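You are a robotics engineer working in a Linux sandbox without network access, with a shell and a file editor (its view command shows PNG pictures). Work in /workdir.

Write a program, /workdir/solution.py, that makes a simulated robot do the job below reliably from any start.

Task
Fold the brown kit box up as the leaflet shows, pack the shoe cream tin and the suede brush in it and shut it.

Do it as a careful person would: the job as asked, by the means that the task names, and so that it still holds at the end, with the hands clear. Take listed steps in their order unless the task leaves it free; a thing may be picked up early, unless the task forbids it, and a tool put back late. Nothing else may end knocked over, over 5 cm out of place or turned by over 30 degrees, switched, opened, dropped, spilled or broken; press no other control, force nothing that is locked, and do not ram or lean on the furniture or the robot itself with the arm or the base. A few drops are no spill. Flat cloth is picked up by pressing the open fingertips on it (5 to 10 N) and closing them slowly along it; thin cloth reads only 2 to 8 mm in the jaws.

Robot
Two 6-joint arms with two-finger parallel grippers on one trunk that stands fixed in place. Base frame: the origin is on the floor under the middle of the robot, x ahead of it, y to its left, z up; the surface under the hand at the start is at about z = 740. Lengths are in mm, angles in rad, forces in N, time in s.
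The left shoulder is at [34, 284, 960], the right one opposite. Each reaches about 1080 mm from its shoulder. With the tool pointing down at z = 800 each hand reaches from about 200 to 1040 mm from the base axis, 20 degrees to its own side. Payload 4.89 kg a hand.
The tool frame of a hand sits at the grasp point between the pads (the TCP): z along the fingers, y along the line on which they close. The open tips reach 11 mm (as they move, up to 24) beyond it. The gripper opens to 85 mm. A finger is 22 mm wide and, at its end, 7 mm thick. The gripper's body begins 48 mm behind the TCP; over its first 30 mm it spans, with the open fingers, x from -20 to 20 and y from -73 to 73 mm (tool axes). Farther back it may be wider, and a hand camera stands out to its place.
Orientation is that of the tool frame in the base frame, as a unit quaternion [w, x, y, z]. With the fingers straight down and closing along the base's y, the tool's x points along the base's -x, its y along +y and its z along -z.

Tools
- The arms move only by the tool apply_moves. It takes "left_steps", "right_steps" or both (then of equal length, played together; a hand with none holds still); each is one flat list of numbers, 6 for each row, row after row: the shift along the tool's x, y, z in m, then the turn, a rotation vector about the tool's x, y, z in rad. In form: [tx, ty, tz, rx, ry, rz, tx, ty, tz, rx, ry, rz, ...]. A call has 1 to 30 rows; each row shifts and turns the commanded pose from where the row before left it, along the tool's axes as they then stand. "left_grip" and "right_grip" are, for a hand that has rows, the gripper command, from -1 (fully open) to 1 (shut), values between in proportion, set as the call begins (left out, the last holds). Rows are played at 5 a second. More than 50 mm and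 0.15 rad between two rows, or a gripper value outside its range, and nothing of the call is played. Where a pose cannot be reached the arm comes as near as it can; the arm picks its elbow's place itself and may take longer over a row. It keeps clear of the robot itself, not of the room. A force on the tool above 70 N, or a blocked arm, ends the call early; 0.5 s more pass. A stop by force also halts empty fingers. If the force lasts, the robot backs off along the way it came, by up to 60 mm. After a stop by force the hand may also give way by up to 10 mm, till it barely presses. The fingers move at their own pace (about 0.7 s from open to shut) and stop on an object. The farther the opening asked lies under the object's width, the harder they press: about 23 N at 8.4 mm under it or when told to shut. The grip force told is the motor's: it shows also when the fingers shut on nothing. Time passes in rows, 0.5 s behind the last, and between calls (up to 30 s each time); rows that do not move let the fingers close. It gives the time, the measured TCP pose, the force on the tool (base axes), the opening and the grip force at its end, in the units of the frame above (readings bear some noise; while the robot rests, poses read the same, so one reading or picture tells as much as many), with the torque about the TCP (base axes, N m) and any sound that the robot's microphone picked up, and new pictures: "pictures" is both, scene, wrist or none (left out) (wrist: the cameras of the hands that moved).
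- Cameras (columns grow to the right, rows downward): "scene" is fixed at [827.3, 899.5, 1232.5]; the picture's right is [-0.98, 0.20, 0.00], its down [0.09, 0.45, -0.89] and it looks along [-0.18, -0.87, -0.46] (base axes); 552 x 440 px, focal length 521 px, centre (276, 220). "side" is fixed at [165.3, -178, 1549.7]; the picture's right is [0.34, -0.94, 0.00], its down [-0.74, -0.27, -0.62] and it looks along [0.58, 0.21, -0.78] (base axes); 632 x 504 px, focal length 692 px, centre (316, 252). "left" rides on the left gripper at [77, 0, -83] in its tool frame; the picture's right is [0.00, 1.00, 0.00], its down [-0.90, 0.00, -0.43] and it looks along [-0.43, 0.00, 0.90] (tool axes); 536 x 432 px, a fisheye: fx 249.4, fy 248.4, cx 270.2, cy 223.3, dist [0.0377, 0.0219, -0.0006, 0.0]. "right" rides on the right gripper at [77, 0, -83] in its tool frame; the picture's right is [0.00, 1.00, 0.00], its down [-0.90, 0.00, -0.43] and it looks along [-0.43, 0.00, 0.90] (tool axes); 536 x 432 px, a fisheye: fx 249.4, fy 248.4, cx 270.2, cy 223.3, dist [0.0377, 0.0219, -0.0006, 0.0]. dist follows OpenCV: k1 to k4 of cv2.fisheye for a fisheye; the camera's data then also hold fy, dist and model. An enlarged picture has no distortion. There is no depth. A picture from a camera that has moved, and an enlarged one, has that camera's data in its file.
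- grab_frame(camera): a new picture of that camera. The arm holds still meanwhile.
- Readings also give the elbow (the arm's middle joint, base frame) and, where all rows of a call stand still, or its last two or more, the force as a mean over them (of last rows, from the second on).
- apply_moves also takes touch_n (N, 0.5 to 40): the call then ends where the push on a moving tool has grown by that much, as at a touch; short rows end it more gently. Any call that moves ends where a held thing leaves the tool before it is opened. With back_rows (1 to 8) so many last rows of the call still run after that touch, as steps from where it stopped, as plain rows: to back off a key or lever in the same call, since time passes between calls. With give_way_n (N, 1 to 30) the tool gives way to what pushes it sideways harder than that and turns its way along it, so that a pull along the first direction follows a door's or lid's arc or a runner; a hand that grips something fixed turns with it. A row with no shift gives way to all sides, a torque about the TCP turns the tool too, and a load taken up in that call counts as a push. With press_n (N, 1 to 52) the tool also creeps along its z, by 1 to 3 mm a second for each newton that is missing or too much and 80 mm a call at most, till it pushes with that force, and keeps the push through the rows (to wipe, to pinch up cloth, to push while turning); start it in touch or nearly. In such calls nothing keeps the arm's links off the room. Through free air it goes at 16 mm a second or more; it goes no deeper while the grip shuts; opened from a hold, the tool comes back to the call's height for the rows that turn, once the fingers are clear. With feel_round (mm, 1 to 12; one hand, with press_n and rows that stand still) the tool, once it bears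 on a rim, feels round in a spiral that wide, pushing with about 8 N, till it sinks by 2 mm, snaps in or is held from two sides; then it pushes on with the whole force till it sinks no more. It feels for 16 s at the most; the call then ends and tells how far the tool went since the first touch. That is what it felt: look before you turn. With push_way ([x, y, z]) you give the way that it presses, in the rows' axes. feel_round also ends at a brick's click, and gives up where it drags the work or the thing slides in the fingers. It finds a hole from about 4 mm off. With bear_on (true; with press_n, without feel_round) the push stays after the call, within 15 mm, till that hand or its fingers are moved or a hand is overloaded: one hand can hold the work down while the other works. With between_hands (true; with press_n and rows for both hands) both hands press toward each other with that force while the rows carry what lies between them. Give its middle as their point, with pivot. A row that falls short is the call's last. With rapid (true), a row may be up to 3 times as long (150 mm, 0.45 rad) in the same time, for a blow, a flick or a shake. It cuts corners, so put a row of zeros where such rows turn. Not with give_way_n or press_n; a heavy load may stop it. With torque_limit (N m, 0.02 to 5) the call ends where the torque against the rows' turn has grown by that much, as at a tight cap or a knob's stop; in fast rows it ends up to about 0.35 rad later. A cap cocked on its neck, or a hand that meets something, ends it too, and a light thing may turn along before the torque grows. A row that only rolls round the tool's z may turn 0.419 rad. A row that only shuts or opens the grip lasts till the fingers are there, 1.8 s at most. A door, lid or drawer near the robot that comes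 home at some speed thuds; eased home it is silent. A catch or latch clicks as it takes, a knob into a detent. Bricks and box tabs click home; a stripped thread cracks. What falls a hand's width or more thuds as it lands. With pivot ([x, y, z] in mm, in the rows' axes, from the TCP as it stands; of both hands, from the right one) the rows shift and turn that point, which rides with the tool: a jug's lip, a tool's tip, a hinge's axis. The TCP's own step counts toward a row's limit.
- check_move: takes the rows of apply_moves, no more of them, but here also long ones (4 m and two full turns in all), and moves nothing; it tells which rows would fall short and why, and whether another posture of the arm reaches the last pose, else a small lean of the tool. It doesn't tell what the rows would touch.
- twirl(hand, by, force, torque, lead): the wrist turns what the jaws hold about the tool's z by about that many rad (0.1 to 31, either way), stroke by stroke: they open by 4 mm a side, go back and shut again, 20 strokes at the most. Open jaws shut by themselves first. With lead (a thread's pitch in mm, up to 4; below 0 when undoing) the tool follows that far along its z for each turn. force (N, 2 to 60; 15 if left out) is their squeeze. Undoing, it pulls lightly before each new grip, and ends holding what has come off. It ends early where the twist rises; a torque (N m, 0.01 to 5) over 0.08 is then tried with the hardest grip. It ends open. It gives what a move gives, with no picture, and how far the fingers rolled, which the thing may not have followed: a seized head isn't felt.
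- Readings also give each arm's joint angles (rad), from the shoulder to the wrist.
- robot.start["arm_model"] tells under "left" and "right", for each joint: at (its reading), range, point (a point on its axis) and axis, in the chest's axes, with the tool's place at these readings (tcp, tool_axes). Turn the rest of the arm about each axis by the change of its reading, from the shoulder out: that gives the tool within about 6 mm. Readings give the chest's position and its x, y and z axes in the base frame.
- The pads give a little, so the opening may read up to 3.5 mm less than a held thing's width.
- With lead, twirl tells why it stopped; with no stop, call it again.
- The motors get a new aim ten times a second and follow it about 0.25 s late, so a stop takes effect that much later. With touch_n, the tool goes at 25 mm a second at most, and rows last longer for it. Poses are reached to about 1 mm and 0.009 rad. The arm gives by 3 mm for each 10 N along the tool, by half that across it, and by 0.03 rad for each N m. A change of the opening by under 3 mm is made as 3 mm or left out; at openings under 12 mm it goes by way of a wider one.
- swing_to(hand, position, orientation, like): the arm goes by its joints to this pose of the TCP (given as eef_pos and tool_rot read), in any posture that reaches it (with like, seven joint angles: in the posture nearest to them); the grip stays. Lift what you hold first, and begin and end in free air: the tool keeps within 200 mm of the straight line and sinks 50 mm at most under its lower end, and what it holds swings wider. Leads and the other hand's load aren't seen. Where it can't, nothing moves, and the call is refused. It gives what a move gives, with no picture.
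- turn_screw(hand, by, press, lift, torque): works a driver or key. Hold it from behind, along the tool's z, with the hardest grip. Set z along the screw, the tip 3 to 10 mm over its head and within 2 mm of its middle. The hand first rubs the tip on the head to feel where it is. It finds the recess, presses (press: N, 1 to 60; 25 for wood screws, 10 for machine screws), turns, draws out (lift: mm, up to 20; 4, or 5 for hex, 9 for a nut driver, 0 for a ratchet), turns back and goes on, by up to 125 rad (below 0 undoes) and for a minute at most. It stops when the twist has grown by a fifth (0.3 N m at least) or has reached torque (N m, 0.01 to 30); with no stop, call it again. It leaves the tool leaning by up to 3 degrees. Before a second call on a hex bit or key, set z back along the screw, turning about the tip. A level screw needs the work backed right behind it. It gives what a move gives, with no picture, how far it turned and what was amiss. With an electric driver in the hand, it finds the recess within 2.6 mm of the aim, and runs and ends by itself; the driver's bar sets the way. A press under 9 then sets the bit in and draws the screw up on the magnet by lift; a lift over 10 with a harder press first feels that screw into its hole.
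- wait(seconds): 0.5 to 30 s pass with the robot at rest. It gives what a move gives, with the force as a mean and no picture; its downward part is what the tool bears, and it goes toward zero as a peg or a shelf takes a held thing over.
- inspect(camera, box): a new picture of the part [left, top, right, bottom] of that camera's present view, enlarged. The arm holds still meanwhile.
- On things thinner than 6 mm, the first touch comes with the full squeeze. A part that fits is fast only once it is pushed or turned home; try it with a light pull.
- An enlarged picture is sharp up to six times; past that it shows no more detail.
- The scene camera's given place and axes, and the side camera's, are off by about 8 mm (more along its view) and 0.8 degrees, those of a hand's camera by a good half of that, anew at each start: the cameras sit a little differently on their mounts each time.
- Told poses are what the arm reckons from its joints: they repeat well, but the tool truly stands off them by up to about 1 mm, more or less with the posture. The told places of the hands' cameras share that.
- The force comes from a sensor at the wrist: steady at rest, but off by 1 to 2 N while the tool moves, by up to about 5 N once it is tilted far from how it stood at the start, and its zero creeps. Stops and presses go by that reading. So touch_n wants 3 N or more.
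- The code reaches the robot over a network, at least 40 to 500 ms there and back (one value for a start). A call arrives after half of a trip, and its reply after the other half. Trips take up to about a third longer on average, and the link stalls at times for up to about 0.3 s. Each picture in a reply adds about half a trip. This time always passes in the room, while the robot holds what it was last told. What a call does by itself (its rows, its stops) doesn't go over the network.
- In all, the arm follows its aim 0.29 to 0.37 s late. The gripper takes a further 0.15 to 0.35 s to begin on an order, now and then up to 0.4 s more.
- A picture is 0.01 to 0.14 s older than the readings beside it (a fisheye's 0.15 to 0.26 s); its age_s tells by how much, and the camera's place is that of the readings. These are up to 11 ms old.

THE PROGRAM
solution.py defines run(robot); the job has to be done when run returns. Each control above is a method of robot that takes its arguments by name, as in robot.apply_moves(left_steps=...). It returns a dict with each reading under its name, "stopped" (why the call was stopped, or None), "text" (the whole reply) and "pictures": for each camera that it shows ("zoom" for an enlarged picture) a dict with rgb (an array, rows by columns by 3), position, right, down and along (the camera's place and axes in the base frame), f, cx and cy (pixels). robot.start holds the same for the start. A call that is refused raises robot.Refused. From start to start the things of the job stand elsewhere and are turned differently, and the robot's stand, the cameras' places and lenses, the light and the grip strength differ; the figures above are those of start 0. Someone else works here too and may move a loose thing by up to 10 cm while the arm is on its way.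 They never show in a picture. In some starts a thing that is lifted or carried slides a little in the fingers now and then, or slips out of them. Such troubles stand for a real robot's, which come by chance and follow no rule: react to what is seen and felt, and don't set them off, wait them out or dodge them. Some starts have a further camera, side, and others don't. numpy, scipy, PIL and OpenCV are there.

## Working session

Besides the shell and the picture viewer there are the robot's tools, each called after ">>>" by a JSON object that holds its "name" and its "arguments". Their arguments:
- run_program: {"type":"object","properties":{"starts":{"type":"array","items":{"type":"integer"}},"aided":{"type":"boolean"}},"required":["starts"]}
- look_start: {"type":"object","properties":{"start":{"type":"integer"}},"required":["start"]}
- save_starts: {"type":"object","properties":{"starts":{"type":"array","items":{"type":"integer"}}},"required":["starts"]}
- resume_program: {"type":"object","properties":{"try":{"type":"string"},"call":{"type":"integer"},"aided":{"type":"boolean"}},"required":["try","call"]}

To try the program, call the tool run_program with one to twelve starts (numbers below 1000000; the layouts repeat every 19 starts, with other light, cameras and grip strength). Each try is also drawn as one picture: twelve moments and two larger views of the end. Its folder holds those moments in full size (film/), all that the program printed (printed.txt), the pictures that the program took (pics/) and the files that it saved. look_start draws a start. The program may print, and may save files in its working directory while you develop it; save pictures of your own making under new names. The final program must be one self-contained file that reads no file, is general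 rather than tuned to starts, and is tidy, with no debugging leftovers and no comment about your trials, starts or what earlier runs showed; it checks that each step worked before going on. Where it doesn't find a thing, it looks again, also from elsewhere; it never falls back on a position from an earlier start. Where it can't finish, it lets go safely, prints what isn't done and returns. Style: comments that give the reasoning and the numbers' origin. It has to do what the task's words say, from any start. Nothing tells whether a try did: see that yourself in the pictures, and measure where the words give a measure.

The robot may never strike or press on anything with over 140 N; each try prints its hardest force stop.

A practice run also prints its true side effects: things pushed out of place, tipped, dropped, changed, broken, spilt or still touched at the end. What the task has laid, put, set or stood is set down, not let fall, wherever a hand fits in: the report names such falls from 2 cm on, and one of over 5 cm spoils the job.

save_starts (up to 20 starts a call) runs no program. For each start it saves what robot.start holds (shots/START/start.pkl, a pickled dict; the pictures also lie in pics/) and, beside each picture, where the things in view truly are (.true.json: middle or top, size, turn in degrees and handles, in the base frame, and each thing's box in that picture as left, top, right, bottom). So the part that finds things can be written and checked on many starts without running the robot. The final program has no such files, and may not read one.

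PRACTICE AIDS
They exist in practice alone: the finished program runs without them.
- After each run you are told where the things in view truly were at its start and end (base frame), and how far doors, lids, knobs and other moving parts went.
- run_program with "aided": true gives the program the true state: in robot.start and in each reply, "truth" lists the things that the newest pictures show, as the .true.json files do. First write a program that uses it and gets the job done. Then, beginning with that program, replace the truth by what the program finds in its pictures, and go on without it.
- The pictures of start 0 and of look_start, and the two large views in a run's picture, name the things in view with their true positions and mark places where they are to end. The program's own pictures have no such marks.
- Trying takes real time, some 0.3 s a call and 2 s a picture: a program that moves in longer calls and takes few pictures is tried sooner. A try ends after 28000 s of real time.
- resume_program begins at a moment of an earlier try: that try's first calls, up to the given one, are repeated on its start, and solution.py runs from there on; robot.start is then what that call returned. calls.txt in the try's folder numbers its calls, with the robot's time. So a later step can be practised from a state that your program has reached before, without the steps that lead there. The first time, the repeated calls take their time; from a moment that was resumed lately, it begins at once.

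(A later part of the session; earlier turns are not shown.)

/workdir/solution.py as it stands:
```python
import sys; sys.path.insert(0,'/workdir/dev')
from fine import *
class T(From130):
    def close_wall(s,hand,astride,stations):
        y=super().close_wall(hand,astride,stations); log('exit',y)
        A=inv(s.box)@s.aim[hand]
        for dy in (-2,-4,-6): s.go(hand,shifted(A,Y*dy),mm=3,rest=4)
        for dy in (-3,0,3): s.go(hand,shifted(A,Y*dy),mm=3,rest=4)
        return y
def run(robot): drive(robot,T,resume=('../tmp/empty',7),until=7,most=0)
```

```bash
cd /workdir && cp solution.py tmp/stub_last.py && cp bak/sol_064.py solution.py && wc -l solution.py src/*.py && cat src/build.sh
```

```text
  1844 solution.py
   337 src/p1.py
   324 src/p2.py
   318 src/p3.py
   154 src/p4.py
   711 src/p5.py
  1844 src/sol.py
  5532 total
#!/bin/bash
# build.sh : tidy single file -> /workdir/src/sol.py ; build.sh final : also copy it to solution.py
cd /workdir/src; cat p1.py p2.py p3.py p4.py p5.py > sol.py; python3 -c "import sol" && awk 'length>120{print FILENAME": long line "FNR}' sol.py; python3 -m pyflakes sol.py 2>/dev/null
[ "$1" = final ] && cp sol.py ../solution.py; wc -l sol.py
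```

```bash
cd /workdir && cat src/p5.py
```

```text
# -------------------------------------------------------------------------------------------------------- folding

# For each kind of panel: its reach from the hinge, the angle to bend it to, how far behind the hinge the holder
# presses (so that both hands have room), and the places along the hinge at which to work, the best first.
# A side rests at about 80 from 150; any farther and its ears would be bent back on the flat walls. A wing has to
# rest at 90 to pass inside the side. The flap rests at about 66, so that it rubs on the front wall and holds the lid.
Crease = namedtuple('Crease', 'reach angle behind spots')
CREASES = {'side': Crease(51.2, 150, 148, (0, 35, -35)),
           'wing': Crease(43, 166, 112, (0, 30)),
           'flap': Crease(43.2, 125, 96, (0, 35, -35))}

# What a stretch of steps asks of the box's place (box frame): the points where fingers come down beside the card,
# those that the table has to bear, and a point that both arms have to reach, with its greatest distance from them.
Zone = namedtuple('Zone', 'beside borne middle reach')
TRAY_ZONE = Zone([(sx * x, y, 0) for sx in (-1, 1) for x, y in ((167, 0), (140, 110), (140, -110))] + [(0, -205, 0)],
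                 [(-96, 30, 0), (96, 30, 0), (-50, -80, 0), (50, -80, 0)], (0, 0, 0), 860)
LID_ZONE = Zone([(-154, 215, 0), (154, 215, 0), (0, 348, 0), (0, -105, 0)],
                [(x, y, 0) for x in (-50, 50) for y in (-80, 82, 215)], (0, 215, 0), 935)

# "act" does the step and tells whether it worked, "ways" gives its options, "result" the angles that it leaves.
Step = namedtuple('Step', 'label act ways result')
TRIES = 5


class Folder(Eyes):
    """The steps of the job. Each has a method that lists the hands' options and one that carries out the best."""

    def __init__(self, robot):
        super().__init__(robot)
        self.unsure = ()  # the panels whose angles have to be seen anew if the step breaks off
        self.retaken = set()  # the things that have been taken up from the tray's floor

    # ------------------------------------------------------------------------------------ what the steps share

    def approach(self, goals, openings=()):
        """Brings hands to poses in the box's frame, and makes sure that the box is still there."""
        before, root = self.box, self.root
        self.travel({hand: before @ T for hand, T in goals.items()}, openings)
        away = self.look(holding=any(self.load.values()))
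        if self.root != root or max(distance(self.box @ T, before @ T) for T in goals.values()) > 10:
            raise Failed('the box has been moved')
        if away:
            self.travel({hand: self.box @ T for hand, T in goals.items()}, openings)

    def bear(self, hand, newtons):
        """Keeps pressing down. The arm gives outward as it does, which a push of 0.22 inward makes up for."""
        T = self.aim[hand]
        way = unit(0.22 * unit((ARM[hand].shoulder - T[:3, 3]) * [1, 1, 0]) - UP)
        self.move(hand, T, rest=4, press_n=newtons, bear_on=True, push_way=flat_list([T[:3, :3].T @ way]))

    def hold(self, holder, stand, newtons, worker, ready):
        self.approach({holder: shifted(stand, UP * 25), worker: ready}, {holder: 0, worker: 0})
        self.go(holder, shifted(stand, UP * 1.5))
        self.bear(holder, newtons)

    def hold_lid(self, holder, stand, newtons, worker, ready):
        """Like hold; a lid that stands up is first pressed down along its arc, which rocks the tray up."""
        if self.root == 'lid':
            self.hold(holder, stand, newtons, worker, ready)
            return
        point = apply(stand, lowest(stand[:3, :3]))
        arc = [shifted(stand, apply(panel_frames({'back wall': angle})['lid'], point) - point + UP * 1.5)
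               for angle in np.linspace(self.angles['back wall'], 0, 6)]
        self.approach({holder: shifted(arc[0], UP * 25), worker: shifted(ready, UP * 110)}, {holder: 0, worker: 0})
        self.go(holder, arc, mm=10)
        self.bear(holder, newtons)
        self.root = 'lid'
        self.look(holding=True)
        self.go(worker, ready)

    def leave(self, *names):
        """Lifts the hands clear and sees where the named panels have come to rest."""
        self.rise(120)
        self.look(*names)
        self.unsure = ()

    def feel_beside(self, hand, tip, reach):
        """The height at which the fingertip meets the table beside an edge; under the card where that overhangs."""
        for r in (reach + 8, reach + 3):
            self.go(hand, tip(r, 6), rest=2)
            self.settle(hand)
            if self.go(hand, tip(r, -8), mm=2, touch_n=4):
                z = self.beyond(hand, tip(r, 0))[2]
                if z > 3.5:
                    raise Failed('something lies beside the edge')
                return z
        return -5

    def pry(self, hand, tip, out, reach, passes):
        """Lifts a flat panel by friction: the fingers' narrow side pushes on its edge and rises along its arc.

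        tip(r, z) is the pose with that side r out from the hinge and z high. Each pass gives the push, the angles
        of the arc, and the mm by which the finger follows inward as the card gives. Returns the table's height.
        """
        z, r = self.feel_beside(hand, tip, reach), reach + 1

        def on_arc(angle, more):
            inward = reach * (1 - cos(angle)) - CARD / 2 * sin(angle) + more
            return tip(r - inward, z + reach * sin(angle))

        for newtons, arc, follow in passes:
            self.go(hand, [tip(r + 4, z), tip(r, z)], mm=3, rest=2)
            for _ in range(8):
                missing = newtons - self.force(hand) @ out
                if missing < 1.5:
                    break
                r -= np.clip(missing / 3.5, 0.7, 3)  # arm and card together give by 1 mm for 3.5 N
                self.go(hand, tip(r, z), rest=2)
            self.go(hand, [on_arc(a, follow * min(1, a / 20)) for a in arc], mm=6, rest=2)
            rest = arc[-1] * 0.3
            back = [on_arc(a, follow * min(1, a / 20) - 2) for a in np.linspace(arc[-1], rest, 5)]
            self.go(hand, back + [tip(r + 10, reach * sin(rest))], mm=10)
            r += 2
        return z

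    # ----------------------------------------------------------------------------- sides, lid wings and tuck flap

    def crease_ways(self, name):
        panel, crease = PANELS[name], CREASES[name.split()[-1]]
        along = np.cross(UP, panel.out)
        touched = [name, panel.parent] + [ear for ear in EARS if PANELS[ear].parent == name]
        clouds = [self.cloud(without=touched, root=panel.parent)]

        def workers(origin):
            for hand, side, lean in itertools.product(HANDS, (1, -1), (0, 12, -12, 25, -25)):
                def tip(r, z, R=upright(side * panel.out, along, lean)):
                    corner = -HALF_WIDE * np.sign(R[:, 0] @ panel.out), lowest(R)[1], TIP
                    return finger(R, origin + panel.out * r + UP * z, corner)

                poses = [tip(crease.reach + 8, 0), tip(crease.reach, 70), tip(*swung(crease.reach - 13, crease.angle))]
                yield Option(abs(lean) * 0.3, hand, poses, 0, clouds, (hand, tip))

        for spot in crease.spots:
            origin = np.array([*panel.hinge, 0.]) + along * spot
            yield workers(origin), self.presses([(origin - panel.out * crease.behind)[:2]], clouds)

    def crease(self, name):
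        """Pries a panel up, bends it far over and lets it spring back. The holder's 35 N outweigh a push of 14."""
        (worker, tip), (holder, stand) = self.plan(self.crease_ways(name))
        panel, (reach, top, *_) = PANELS[name], CREASES[name.split()[-1]]
        on_lid, radius = panel.parent == 'lid', reach - 13
        (self.hold_lid if on_lid else self.hold)(holder, stand, 35, worker, tip(reach + 8, 55))
        self.unsure = (name,)
        if self.angles.get(name, 0) < 6:
            table = max(-2, self.pry(worker, tip, panel.out, reach, [(14, (2, 10, 18, 25, 30), 2)]))
        else:
            table = 0.5
            self.go(worker, tip(reach + 8, table), mm=15)
        # The edge now rests some mm high. The finger takes it again with its tip well below it, so that it cannot
        # slip off, and past the upright goes on with its tip on the outer face, 13 mm from the edge.
        lift = [tip(reach * cos(a) - inward, reach * sin(a) - below)
                for a, inward, below in ((20, 4, 8), (30, 4, 9), (40, 3, 12))]
        self.go(worker, [tip(reach + 6, table + 0.3), tip(reach - 3, table + 0.3)] + lift, mm=4)
        over = [tip(*swung(radius, a)) for a in np.linspace(90, top, 7)]
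        self.go(worker, [tip(reach * cos(55), reach * sin(55) - 15), tip(reach * cos(70), radius - 6)] + over,
                mm=6, rest=2)
        # On a wing each mm of height is 2 degrees, so what the arm has given is made up for.
        short = np.clip(self.beyond(worker, over[-1])[2] - table, 0, 4) if on_lid else 0
        self.go(worker, shifted(over[-1], -UP * short), rest=3)
        back = [tip(*swung(radius, a)) for a in np.linspace(top, 60, 6)]
        self.go(worker, back + [tip(reach * cos(55) + 4, z) for z in (swung(radius, 60)[1], 70)], mm=14)
        self.angles[name] = expected = 0.6 * (top - 14)
        self.leave(name, *['back wall'] * on_lid)
        return self.angles[name] > expected - 13

    def next_side(self):
        """Of the sides that are not up, the one with more room."""
        flat = [name for name in ('left side', 'right side') if self.angles.get(name, 0) < 65]
        return max(flat or ['right side'], key=lambda name: min(self.best(self.crease_ways(name))[0], 10))

    # ---------------------------------------------------------------------------------------------------- ears

    def ear_ways(self, name):
        sx, sy = np.sign(PANELS[name].hinge)
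        clouds = [self.cloud({name: 90})]

        def workers():
            for hand, camera in itertools.product(HANDS, (X, -X)):
                def beside_ear(angle, z=10, R=upright(camera, sx * X, 10)):
                    """On the ear's outer face, 38 mm from its hinge, leaning by 10 degrees as the side does."""
                    normal = np.array([sx * cos(angle), sy * sin(angle), 0])
                    point = np.array([sx * (98 + z * sin(10) - 38 * sin(angle)), sy * (78.2 + 38 * cos(angle)), z])
                    return finger(R, point + normal * (CARD / 2 + abs(normal) @ [HALF_WIDE, HALF_THICK, 0]))

                def beside_side(x, z, R=upright(camera)):
                    return finger(R, (sx * x, sy * 50, z))

                poses = [beside_ear(angle) for angle in (-32, 0, 90, 160)] + [beside_side(130, 35)]
                yield Option(0, hand, poses, 0, [None], (hand, beside_ear, beside_side))

        for point in ((-sx * 30, -sy * 20), (-sx * 55, -sy * 45), (sx * 20, -sy * 55)):
            yield workers(), self.presses([point], clouds)

    def ear(self, name):
        """Sweeps an ear in to 160 degrees, from where it springs back to about 90."""
        (worker, beside_ear, beside_side), (holder, stand) = self.plan(self.ear_ways(name))

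        def sweep(first, last, count):
            # The ear's tip is highest where it stands square to the leaning side.
            return [beside_ear(angle, np.interp(angle, (0, 95, 120, 160), (7, 22, 22, 14)))
                    for angle in np.linspace(first, last, count)]

        self.hold(holder, stand, 35, worker, beside_ear(-32, 75))
        self.unsure = name, PANELS[name].parent
        self.go(worker, beside_ear(-32, 7))
        self.go(worker, sweep(-10, 160, 14), mm=14, rest=3)
        self.go(worker, sweep(160, 65, 6) + [beside_ear(65, 75)], mm=20)
        if 'back' in name:
            # The side's hinge sticks within some degrees: pushed upright last, it rests at the upper end of these.
            self.go(worker, [beside_side(130, 75), beside_side(130, 35)])
            self.go(worker, beside_side(106.5, 35), mm=6, rest=3)
            self.go(worker, beside_side(125, 35))
        self.angles[name] = 89
        self.leave(*self.unsure)
        return self.angles[name] > 70

    # ---------------------------------------------------------------------------------------------- front wall

    def pinches(self, sx, places):
        """Poses in which the jaws hold a side just past the upright, with their tips 4 mm over the table."""
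        for hand, y, camera, lean in itertools.product(HANDS, places, (Y, -Y), (0, 14, 26)):
            R = rot(Y, -1.5 * sx) @ upright(camera, Y * np.sign(y), lean)
            point = (sx * 96.5, y - np.sign(y) * lean * 0.3, 4)
            yield lean * 0.2, hand, finger(R, point, (lowest(R)[0] if lean else 0, 0, TIP))

    def front_ways(self):
        """The holder pinches one side upright, whose edge then stops the front wall at 90 degrees."""
        clouds = [self.cloud(without=('base', 'left side', 'right side', 'left back ear', 'right back ear'))]

        def workers(sx):
            for hand, camera, turn in itertools.product(HANDS, (90, -90), (90, -90)):
                def tip(r, z, x=-sx * 10, opening=0, R=upright(heading(camera))):
                    """The fingers' narrow side r out from the front hinge; the jaws close along the wall."""
                    return finger(R, (x, -81.7 - r, z), front_edge(R, opening))

                def astride(y, z, opening=50, part=1, camera=camera, turn=turn):
                    """The inner pad at y, after the hand has swivelled round it to close across the wall."""
                    inner = np.sign(upright(heading(camera + turn))[1, 1])
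                    x = inner * upright(heading(camera))[0, 1] * 25 - sx * 10
                    return finger(upright(heading(camera + turn * part)), (x, y, z),
                                  (0, inner * opening / 2, tip_length(opening)))

                poses = [tip(113, 0, sx * 16), tip(-45, 55, opening=50),
                         astride(-43, 55, part=0.5), astride(-40, 55), astride(-50, 17)]
                yield Option(0, hand, poses, 50, [None], (hand, tip, astride, sx))

        for sx in (-1, 1):
            yield workers(sx), (Option(cost, hand, [stand], 45, clouds, (hand, stand))
                                for cost, hand, stand in self.pinches(sx, [30]))

    def roll_wall(self, hand, tip):
        """Pushes the raised front wall upright, then bends the inner wall level.

        The finger works only 22 mm from the top crease. From farther out the second crease would yield first.
        """
        self.go(hand, tip(FRONT_REACH + 8, 8))
        arc = [tip(FRONT_REACH * cos(a) + CARD / 2, FRONT_REACH * sin(a) - 14) for a in (12, 25, 40, 55, 70)]
        self.go(hand, arc + [tip(15, 75)], mm=10)
        back = 0
        for angle in (0, 15, 30, 45, 60, 75, 90, 90):
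            r, z = CARD / 2 * cos(angle) - 22 * sin(angle), 53 + 22 * cos(angle) + CARD / 2 * sin(angle) - angle / 60
            self.go(hand, tip(r + back, z), mm=4, rest=2)
            # A wall that is dragged inward levers the ears in under the inner wall, so the finger eases back.
< truncated lines 264-432 >
...2], axis=1)
                          for arm in ARM.values()], 0)
            room = np.min([clear(moved(zone.beside, turn)) - 25, self.on_table(moved(zone.borne, turn)).min(1) - 10,
                           zone.reach - far, clear(moved(card, turn)) - 5], 0).clip(max=30)
            on_the_way = np.linspace(0, 1, 5 + abs(turn) // 12)[1:]
            free = np.min([clear(moved(card, turn, part)) for part in on_the_way], 0) > least
            score = room - 0.04 * np.linalg.norm(shifts, axis=1) - 0.15 * abs(turn) + 0.02 * (zone.reach - far)
            found += [(score[i], shifted(self.box @ pose(rot(UP, turn)), shifts[i]))
                      for i in np.argsort(-score) if free[i] and room[i] > -10][:2]
        return [T for _, T in sorted(found, key=lambda item: -item[0])]

    def make_room(self, steps, zone):
        """Moves the box if the coming steps have under 10 mm of room, and another place gives them more."""
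        now = self.outlook(self.box, steps, zone)
        if now > 10:
            return
        best = now + 4, None
        for box in self.places(zone)[:25]:
            best = best_of([best, (min(self.outlook(box, steps, zone), self.best(self.carry_ways(box))[0]), box)])
            if best[0] > 11:
                break
        if best[1] is not None:
            self.carry(best[1])

    # ------------------------------------------------------------------------------------------------- packing

    def in_tray(self, points, less=0):
        return over_tray(self.box, points, less).all()

    def stowed(self, name):
        """Whether a thing lies in the tray with 8 mm to spare for the wings and the flap."""
        return self.in_tray(thing_rim(name, self.things[name]), 8)

    def pack_ways(self, name):
        if name not in self.things:  # it has to be found first; till then any place with a grasp of the box will do
            yield from self.carry_ways(self.box)
            return
        width, T = THINGS[name][1], inv(self.box) @ self.things[name]
        clouds = [self.cloud(without=['base'], root='base')]
        # The things lie side by side, each with room for the open jaws.
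        packed = [(inv(self.box) @ place)[0, 3] for other, place in self.things.items()
                  if other != name and self.in_tray(place[:3, 3])]
        x = -38 * np.sign(packed[0]) if packed else 45
        turns, yaws = (range(0, 360, 30), (90, 270, 0, 180)) if is_round(name) else ((0, 180), (90, 270))

        def options():
            for hand, turn, yaw in itertools.product(HANDS, turns, yaws):
                grasp = pose(upright(heading(turn)), UP * (tip_length(width) + 4))  # the tips 4 mm over the ground
                put = flat_pose(x, 0, CARD, yaw - turn) @ grasp
                jaws = [(a * HALF_WIDE, b * (width / 2 + 18), 0) for a in (-1, 1) for b in (-1, 1)]
                if self.in_tray(apply(self.things[name] @ grasp, jaws)) or not self.in_tray(self.things[name][:3, 3]):
                    poses = [T @ grasp, shifted(T @ grasp, UP * 70), put]
                    yield Option(0, hand, poses, width + 22, clouds, (hand, grasp, put), name)

        yield [options()]

    def pick(self, name, hand, grasp):
        """Looks at the thing from close by and takes it. Returns the pose in which it was taken."""
        before, width = self.things[name], THINGS[name][1]
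        self.travel({hand: shifted(before @ grasp, UP * 90)}, {hand: 85})
        self.spot(name, [self.grab(hand)])
        change = inv(before) @ self.things[name]
        turn = 0 if is_round(name) else (yaw_of(change) + 90) % 180 - 90
        taken = before @ flat_pose(*change[:2, 3], 0, turn) @ grasp
        if distance(taken, before @ grasp) > 10 or abs(turn) > 12 or distance(self.at(hand), taken) > 125:
            raise Failed(f'the {name} has been moved')
        self.move(hand, shifted(taken, UP * 35), rest=2, opening=width + 22)
        self.lose_sight(name)
        if self.move(hand, taken, mm=5, touch_n=6) and (self.at(hand) - taken)[2, 3] > 6:
            raise Failed(f'a finger came down on the {name}')
        self.grip(hand, 0)
        if not -8 < self.width(hand) - width < 5:  # on its side the brush is 6 mm narrower
            raise Failed(f'the jaws have missed the {name}')
        # Held far from its middle, a thing would come down on a wall.
        if self.find(name, [self.grab(hand)], taken[:3, 3], 80):
            if np.linalg.norm((self.things.pop(name) - taken)[:2, 3]) > 12:
                raise Failed(f'the jaws have caught the {name} by its end')
        self.load[hand] = name
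        return taken

    def lay(self, hand, goal):
        """Lowers the load till it touches, and only then lets it go."""
        name = self.load[hand]
        self.move(hand, shifted(goal, UP * 25), mm=20, rest=2)
        self.settle(hand)
        if not self.move(hand, shifted(goal, -UP * 8), mm=3, touch_n=4):
            raise Failed(f'the {name} met no ground')
        self.load[hand], self.last_seen[name] = None, goal[:3, 3]
        self.grip(hand, THINGS[name][1] + 16)
        self.move(hand, shifted(goal, UP * 150), rest=2)

    def pack(self, name):
        if name not in self.things:
            self.spot(name)
        # What has slipped into the tray is taken up once and set down properly, if the jaws can get at it.
        if self.in_tray(thing_rim(name, self.things[name], -6)):
            if name in self.retaken and self.stowed(name) or self.best(self.pack_ways(name))[0] < 0:
                return True
            self.retaken.add(name)
        hand, grasp, put = self.plan(self.pack_ways(name))
        taken = self.pick(name, hand, grasp)
        try:
            self.move(hand, shifted(taken, UP * 70), mm=20)
            self.approach({hand: shifted(put, UP * 70)})
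            self.lay(hand, self.box @ put)
        except Failed:
            if self.load[hand]:
                self.travel({hand: shifted(taken, UP * 70)})
                self.lay(hand, taken)
            raise
        self.spot(name, [self.grab(hand)])
        return self.stowed(name)

    # ----------------------------------------------------------------------------------------------------- lid

    def lid_way(self):
        """Stages (back wall, lid, the finger's distance from the lid's hinge) till the wings have entered.

        The finger ends 55 mm from the hinge, which leaves the other hand room at the flap.
        """
        wall, lid = self.angles.get('back wall', 30), self.angles.get('lid', 0)
        raising = [(angle, lid, 134) for angle in (wall - 8, *np.linspace(wall, 90, 7))]
        return raising + [(90, angle, np.interp(angle, (10, 35, 60), (134, 120, 55)))
                          for angle in np.linspace(min(lid, 55), 60, 10)]

    def shut_ways(self):
        open_box = self.cloud(root='base')

        def workers():
            for hand, camera, lean in itertools.product(HANDS, range(0, 360, 30), (0, 12)):
                def on_lid(wall, lid, r, R=upright(heading(camera), Y, lean)):
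                    """While the lid leans back, the finger's side pushes its far edge; then the tip its face."""
                    frame = panel_frames({'back wall': wall, 'lid': lid})['lid']
                    point = apply(frame, [0, 287, 0]) - UP * 20 if wall + lid < 90 else apply(frame, [0, 132.7 + r, 0])
                    return finger(R, point, (*-np.sign(R[1, :2].round(2)) * (HALF_WIDE, HALF_THICK), TIP))

                poses = [on_lid(*stage) for stage in self.lid_way()[::3] + [(90, 77, 55)]]
                # While the hand waits behind the lid, its knuckles have to be clear of the flap.
                yield Option(lean * 0.6 + 4 * abs(cos(camera)), hand, [shifted(poses[0], Y * 12)] + poses, 0,
                             [open_box] + [None] * len(poses), (hand, on_lid))

        def guides():
            for hand, camera, lean in itertools.product(HANDS, (Y, -Y), (26, 32)):  # leaning out of the lid's way
                def tip(y, z, R=upright(camera, -Y, lean)):
                    return finger(R, (0, y, z), front_edge(R))

                yield Option(lean * 0.3, hand, [tip(-75, 57), tip(-62, 103), tip(-110, 125)], 0, [None],
                             (hand, tip, lean))

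        yield workers(), guides()

    def tuck_flap(self, worker, on_lid, guide, tip):
        """At 68 degrees the flap's edge is just above the front wall. The guide bends it in as the lid comes down."""
        def on_flap(lid, flap, r):
            frame = panel_frames({'back wall': 90, 'lid': lid, 'lid flap': flap})['lid flap']
            return tip(*apply(frame, [0, 285.8 + r, 0])[1:])

        self.go(guide, [tip(-125, 120), on_flap(68, 20, 38)])
        self.go(worker, on_lid(90, 68, 55), mm=3)
        self.go(guide, [on_flap(68, flap, 38 - max(0, flap - 65) / 7) for flap in (40, 60, 75, 90, 100)], mm=5, rest=3)
        lid, deeper = 68, 0
        while lid < 78:
            # The lid alone takes about 5 N here; at 11 the flap's edge stands on the wall.
            if self.force(worker)[2] < 11:
                lid += 2
            elif deeper < 15:
                deeper += 2.5
            else:
                raise Failed('the flap does not go in')
            self.nudge({guide: shifted(on_flap(lid, 100 + (lid - 68) / 3, 33 - (lid - 68)), Y * deeper),
                        worker: on_lid(90, lid, 55)})
        self.go(worker, on_lid(90, 81, 55), mm=2)
        self.go(guide, [tip(-85, 72), tip(-150, 110)], mm=15)

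    def shut(self):
        """The guide holds the front wall down till the wings are in; before that the box would slide away."""
        (worker, on_lid), (guide, tip, lean) = self.plan(self.shut_ways())
        way = [on_lid(*stage) for stage in self.lid_way()]
        self.hold(guide, tip(-75, 53.5 + 8 * np.tan(np.radians(lean))), 25, worker, shifted(way[0], Y * 12))
        self.unsure = 'back wall', 'lid', 'lid flap'
        self.go(worker, way[:11], mm=15, rest=2)
        if self.go(worker, way[11:], mm=8, touch_n=15):
            raise Failed('a wing has caught on a side')
        self.aim[guide] = self.at(guide)
        self.go(guide, [tip(-85, 75), tip(-120, 85)], mm=15, rest=2)
        self.settle(guide)
        self.tuck_flap(worker, on_lid, guide, tip)
        for lid in (84, 87, 90):
            self.go(worker, on_lid(90, lid, 55), mm=2, rest=3)
            if self.force(worker)[2] > 9:
                break
        self.go(worker, shifted(on_lid(90, 75, 55), Y * 10), mm=5)
        self.go(worker, on_lid(90, 0, 90))
        self.angles.update({'back wall': 90, 'lid': 90, 'lid flap': 88})
        self.leave('lid', 'back wall')
        return self.angles['back wall'] + self.angles['lid'] > 166

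    def press_ways(self):
        """The fingertips lie across the lid's front edge and the wall's top, which stops them with the lid flush."""
        options = self.presses([(0, -73)], [None], (0, 15), WALL_TOP)
        yield [[option for option in options if abs(option.poses[0][1, 0]) > 0.9]]

    def press_lid(self):
        hand, stand = self.plan(self.press_ways())
        self.approach({hand: shifted(stand, UP * 60)}, {hand: 0})
        self.unsure = 'lid', 'back wall'
        self.go(hand, shifted(stand, UP * 30), rest=2)
        self.settle(hand)
        self.go(hand, shifted(stand, -UP * 6), mm=3, touch_n=10)
        flush = self.beyond(hand, stand)[2] < 4
        self.go(hand, shifted(stand, UP * 20), mm=5)
        self.leave(*self.unsure)
        return flush and self.angles['back wall'] + self.angles['lid'] > 172

    # ------------------------------------------------------------------------------------------- the whole job

    def stretches(self):
        """The steps in their order, in stretches that are each done with the box at one place."""
        def each(names, label, act, ways, angle=None):
            return [Step(f'{name} {label}', lambda name=name: act(name), lambda name=name: ways(name),
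                         {} if angle is None else {name: angle}) for name in names]

        def side(label):
            return Step(label, lambda: self.crease(self.next_side()), lambda: self.crease_ways(self.next_side()),
                        {'left side': 80, 'right side': 80})

        # The box can be moved only once a side is up to take it by.
        start = [Step('things found', self.survey, None, {}), side('first side up')]
        tray = [side('second side up'), *each(EARS, 'in', self.ear, self.ear_ways, 90),
                Step('front wall up and rolled over', self.front, self.front_ways, {})]
        lid = [Step('back wall up', self.back, self.back_ways, {'back wall': 30}),
               *each(('right lid wing', 'left lid wing'), 'in', self.crease, self.crease_ways, 90),
               *each(('lid flap',), 'in', self.crease, self.crease_ways, 66),
               Step('tray set down', self.set_down, lambda: self.carry_ways(self.box), {}),
               *each(THINGS, 'packed', self.pack, self.pack_ways),
               Step('lid shut', self.shut, self.shut_ways, {}),
               Step('lid pressed home', self.press_lid, self.press_ways, {})]
        return (start, None), (tray, TRAY_ZONE), (lid, LID_ZONE)

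    def let_go(self):
        """Sets down what is carried, opens jaws that hold something, and lifts the hands clear."""
        for hand in HANDS:
            self.aim[hand] = self.at(hand)
            if self.load[hand]:
                self.load[hand] = None
                self.move(hand, shifted(self.aim[hand], UP * (self.table + 15 - self.aim[hand][2, 3])), mm=5, touch_n=4)
            if self.width(hand) > self.opening[hand] + 1.5:
                self.release(hand, min(85, self.width(hand) + 20))
        self.rise_to(170)

    def attempt(self, steps, zone, first):
        """Does the first of these steps. After a failure it looks at the state of things and goes on from there."""
        for again in range(TRIES):
            try:
                if again and self.box is not None:
                    self.let_go()
                    self.look(*self.unsure)
                if zone and (first or again):
                    self.make_room(steps, zone)
                if steps[0].act():
                    return True
                print(f'{steps[0].label}: not yet')
            except (Failed, self.robot.Refused) as why:
                print(f'{steps[0].label}: {why}')
        return False


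def run(robot):
    folder = Folder(robot)
    jobs = [(steps[i:], zone, i == 0) for steps, zone in folder.stretches() for i in range(len(steps))]
    while jobs and folder.attempt(*jobs[0]):
        jobs.pop(0)
    if not jobs:
        print('The box is folded, packed and shut.')
        return
    try:
        folder.let_go()
    except (Failed, robot.Refused) as why:
        print(f'while letting go: {why}')
    print('Not done:', ', '.join(steps[0].label for steps, *_ in jobs))
```

```bash
cd /workdir && sed -n 245,435p src/p5.py
```

```text
                yield Option(0, hand, poses, 50, [None], (hand, tip, astride, sx))

        for sx in (-1, 1):
            yield workers(sx), (Option(cost, hand, [stand], 45, clouds, (hand, stand))
                                for cost, hand, stand in self.pinches(sx, [30]))

    def roll_wall(self, hand, tip):
        """Pushes the raised front wall upright, then bends the inner wall level.

        The finger works only 22 mm from the top crease. From farther out the second crease would yield first.
        """
        self.go(hand, tip(FRONT_REACH + 8, 8))
        arc = [tip(FRONT_REACH * cos(a) + CARD / 2, FRONT_REACH * sin(a) - 14) for a in (12, 25, 40, 55, 70)]
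        self.go(hand, arc + [tip(15, 75)], mm=10)
        back = 0
        for angle in (0, 15, 30, 45, 60, 75, 90, 90):
            r, z = CARD / 2 * cos(angle) - 22 * sin(angle), 53 + 22 * cos(angle) + CARD / 2 * sin(angle) - angle / 60
            self.go(hand, tip(r + back, z), mm=4, rest=2)
            # A wall that is dragged inward levers the ears in under the inner wall, so the finger eases back.
            if angle >= 60:
                back += np.clip(-0.5 * self.force(hand)[1], 0, 2.5)
        if self.force(hand)[2] < 3:
            raise Failed('the front wall has not come up')

    def close_wall(self, hand, astride, stations):
        """Goes down astride the wall while the jaws close, which swings the inner wall down. Returns the wall's y.

        A station is the inner pad's y, the tips' height and the opening.
        """
        for y, z, opening in (*stations, (-56, 10, 28)):
            for _ in range(3):  # the call ends early where the card springs away from a pad
                if not self.go(hand, astride(y, z, opening), mm=5, rest=3, opening=opening):
                    break
        # The shut jaws draw the tabs forward to their slots; the two walls then measure under 12 mm.
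        z = 10
        for y in np.arange(-78.4, -92, -2.5):
            self.go(hand, astride(y, z, 0), mm=3, rest=4, opening=0)
            z += np.clip(self.force(hand)[2] / 4, -1, 2)
            if self.width(hand) < 12:
                return min(y + self.beyond(hand, astride(y, z, 0))[1], -74)
            if 'click' in self.heard or self.force(hand)[1] > 15:
                break
        return -77

    def seat_tabs(self, hand, astride, y):
        """Presses on the wall's top. The tabs click in at about 6 N, and 22 N flatten the top."""
        self.go(hand, astride(y + 12, 14, 24), rest=3, opening=24)
        self.go(hand, astride(y + 12, 70, 24), mm=20)
        self.go(hand, astride(y + 2, 64, 0), rest=4, opening=0)
        self.settle(hand)
        for z in (54, 49, 44, 41, 38):
            self.go(hand, astride(y + 2, z, 0), mm=3, rest=2)
            if self.force(hand)[2] > 22:
                break
        self.go(hand, astride(y + 2, 75, 0), mm=10)

    def front(self):
        """Raises the front wall and rolls the inner wall over the ears, going on from the state that they are in."""
        (worker, tip, astride, sx), (holder, stand) = self.plan(self.front_ways())
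        wall, bent = self.angles.get('front wall', 0), self.angles.get('inner wall', 0) > 30
        stands, outside = wall > 80, FRONT_REACH + 8
        self.approach({holder: shifted(stand, UP * 70), worker: tip(outside, 55, sx * 16)}, {holder: 45, worker: 0})
        self.go(holder, stand)
        self.grip(holder, 0)
        self.bear(holder, 35)
        self.angles['left side' if sx < 0 else 'right side'] = 91
        self.look(holding=True)
        self.unsure, self.heard = ('front wall', 'left side', 'right side'), ''
        if stands:
            self.go(worker, [tip(outside, 80), tip(-45, 80)])
        elif bent:  # the finger pushes the wall upright by its face and rides over the top
            self.go(worker, [tip(outside, 12), tip(55, 12)])
            self.go(worker, [tip(35, 24), tip(15, 40), tip(CARD / 2, 46), tip(-2, 54), tip(-22, 53)], mm=4, rest=2)
        else:
            if wall < 15:  # three panels in a row buckle and slip at 25 degrees, so a first pass only loosens them
                passes = (12, (2, 10, 16, 21), 3), (9, (2, 10, 20, 30, 40, 50, 55), 3)
                self.pry(worker, lambda r, z: tip(r, z, sx * 16), -Y, FRONT_REACH, passes)
            self.roll_wall(worker, tip)
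        # One finger keeps the inner wall down while the hand opens and swivels round it.
        z = 80 if stands else WALL_TOP
        self.go(worker, tip(-45, z), mm=8)
        self.go(worker, tip(-45, z, opening=50), rest=3, opening=50)
        self.go(worker, [astride(-48 + 8 * part, z, part=part) for part in np.linspace(0, 1, 7)])
        stations = [(-53, 70, 31)] if stands else [(-40, 42, 50), (-41, 36, 44), (-46, 28, 38)]
        self.seat_tabs(worker, astride, self.close_wall(worker, astride, stations + [(-53, 20, 31)]))
        self.release(holder, 30)
        self.angles.update(dict.fromkeys(TRAY, 90))
        self.leave('front wall')
        # A wall that stood by itself before this press may have clicked in then.
        if self.angles['front wall'] > 80 and ('click' in self.heard or stands):
            self.angles.update(dict.fromkeys(TRAY, 90))
            self.locked = TRAY
        return bool(self.locked)

    # ----------------------------------------------------------------------------------------------- back wall

    def back_ways(self):
        clouds = [self.cloud({'back wall': angle}, root='lid') for angle in (0, 45, 70, 88)]

        def workers():
            for hand, camera in itertools.product(HANDS, (Y, -Y)):
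                def tip(angle, press, R=upright(camera)):
                    """20 mm up the front wall, which is 164.75 mm from the back hinge, less the press."""
                    r = 164.75 - press
                    y, z = 81.7 - r * cos(angle) + 20 * sin(angle), CARD / 2 + r * sin(angle) + 20 * cos(angle)
                    return finger(R, (0, y, z), front_edge(R))

                yield Option(0, hand, [tip(angle, -8) for angle in (0, 45, 70, 88)], 0, clouds, (hand, tip))

        yield workers(), self.presses([(0, 120)], clouds)

    def back(self):
        """Creases the back wall by holding it down and rocking the tray up to it; that leaves the lid flat."""
        (worker, tip), (holder, stand) = self.plan(self.back_ways())
        self.hold(holder, stand, 30, worker, shifted(tip(0, -10), UP * 45))
        self.unsure = ('back wall',)
        self.go(worker, tip(0, -10))
        self.go(worker, tip(0, 3), mm=4, rest=2)
        for first, last in ((0, 30), (30, 50), (50, 70), (70, 88)):
            self.go(worker, [tip(angle, 3) for angle in np.linspace(first, last, 5)[1:]], mm=15, rest=2)
        self.go(worker, [tip(angle, 3) for angle in np.linspace(88, 42, 8)], mm=15, rest=2)
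        self.go(worker, [tip(42, -10), tip(42, -60)], mm=8)
        self.angles['back wall'] = 30  # under the tray's weight
        self.leave('back wall')
        return self.angles['back wall'] > 15

    # ------------------------------------------------------------------------------------------ moving the box

    def rocked(self, part=1):
        """The base's pose while the box rests on its lid, or that far on the way there."""
        return panel_frames({'back wall': self.angles.get('back wall', 0) * part}, self.root)['base']

    def carry_ways(self, goal):
        def options(side, sx):
            cloud = self.cloud(without=['base'] + [name for name in TRAY if side in name])
            for cost, hand, grasp in self.pinches(sx, (20, -20)):
                poses = [self.rocked() @ shifted(grasp, UP * 72), self.rocked() @ grasp, inv(self.box) @ goal @ grasp]
                yield Option(cost, hand, poses, 45, [None, cloud, None], (hand, shifted(grasp, UP * 12)))

        yield [[option for side, sx in SIDES.items() if self.angles.get(side + ' side', 0) > 60
                for option in options(side, sx)]]

    def carry(self, goal):
        """Slides the box over the table by one side, and leaves it on its base."""
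        hand, grasp = self.plan(self.carry_ways(goal))
        self.approach({hand: self.rocked() @ shifted(grasp, UP * 60)}, {hand: 45})
        self.go(hand, self.rocked() @ grasp)
        self.grip(hand, 0)
        turn, shift = yaw_of(inv(self.box) @ goal), (goal - self.box)[:3, 3]
        self.move(hand, [shifted(self.box @ pose(rot(UP, turn * part)), shift * part) @ self.rocked(1 - part) @ grasp
                         for part in np.linspace(0, 1, 9)], mm=15, rest=2)
        self.grip(hand, 30)
        self.box = goal
        self.move(hand, shifted(self.aim[hand], UP * 150), rest=2)
        self.look()

    def set_down(self):
        if self.root == 'lid':
            self.carry(self.box)
        return self.root == 'base'

    def outlook(self, box, steps, zone):
        """The least room that these steps would have, were the box to lie there."""
        kept = self.box, self.angles
        self.box, self.angles = box, dict(self.angles)
        least = self.on_table(apply(box, zone.borne)).min()
        for step in steps:
            if least > -20:
                least = min(least, self.best(step.ways())[0])
                self.angles.update(step.result)
        self.box, self.angles = kept
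        return least

    def places(self, zone):
        """Places to which the box can slide without touching anything; the roomy and near ones first."""
        card = np.concatenate(rims(np.eye(4), self.angles), 1)[0, ::2]
        card = card[card[:, 2] < 25]  # what is higher passes over the things
        shifts = np.array([(x, y, 0) for x, y in itertools.product(np.arange(-240, 241, 20.), repeat=2)])

        def moved(points, turn, part=1):
            return apply(self.box @ pose(rot(UP, turn * part)), np.reshape(points, (-1, 3))) + part * shifts[:, None]

        def clear(points):
            return np.minimum(self.off_leaflet(points), self.off_things(points)).min(-1)

        least, found = min(clear(apply(self.box, card)) - 1, 10), []
        for turn in range(-120, 121, 10):
            far = np.max([np.linalg.norm(moved(zone.middle, turn)[:, 0, :2] - arm.shoulder[:2], axis=1)
                          for arm in ARM.values()], 0)
            room = np.min([clear(moved(zone.beside, turn)) - 25, self.on_table(moved(zone.borne, turn)).min(1) - 10,
                           zone.reach - far, clear(moved(card, turn)) - 5], 0).clip(max=30)
```

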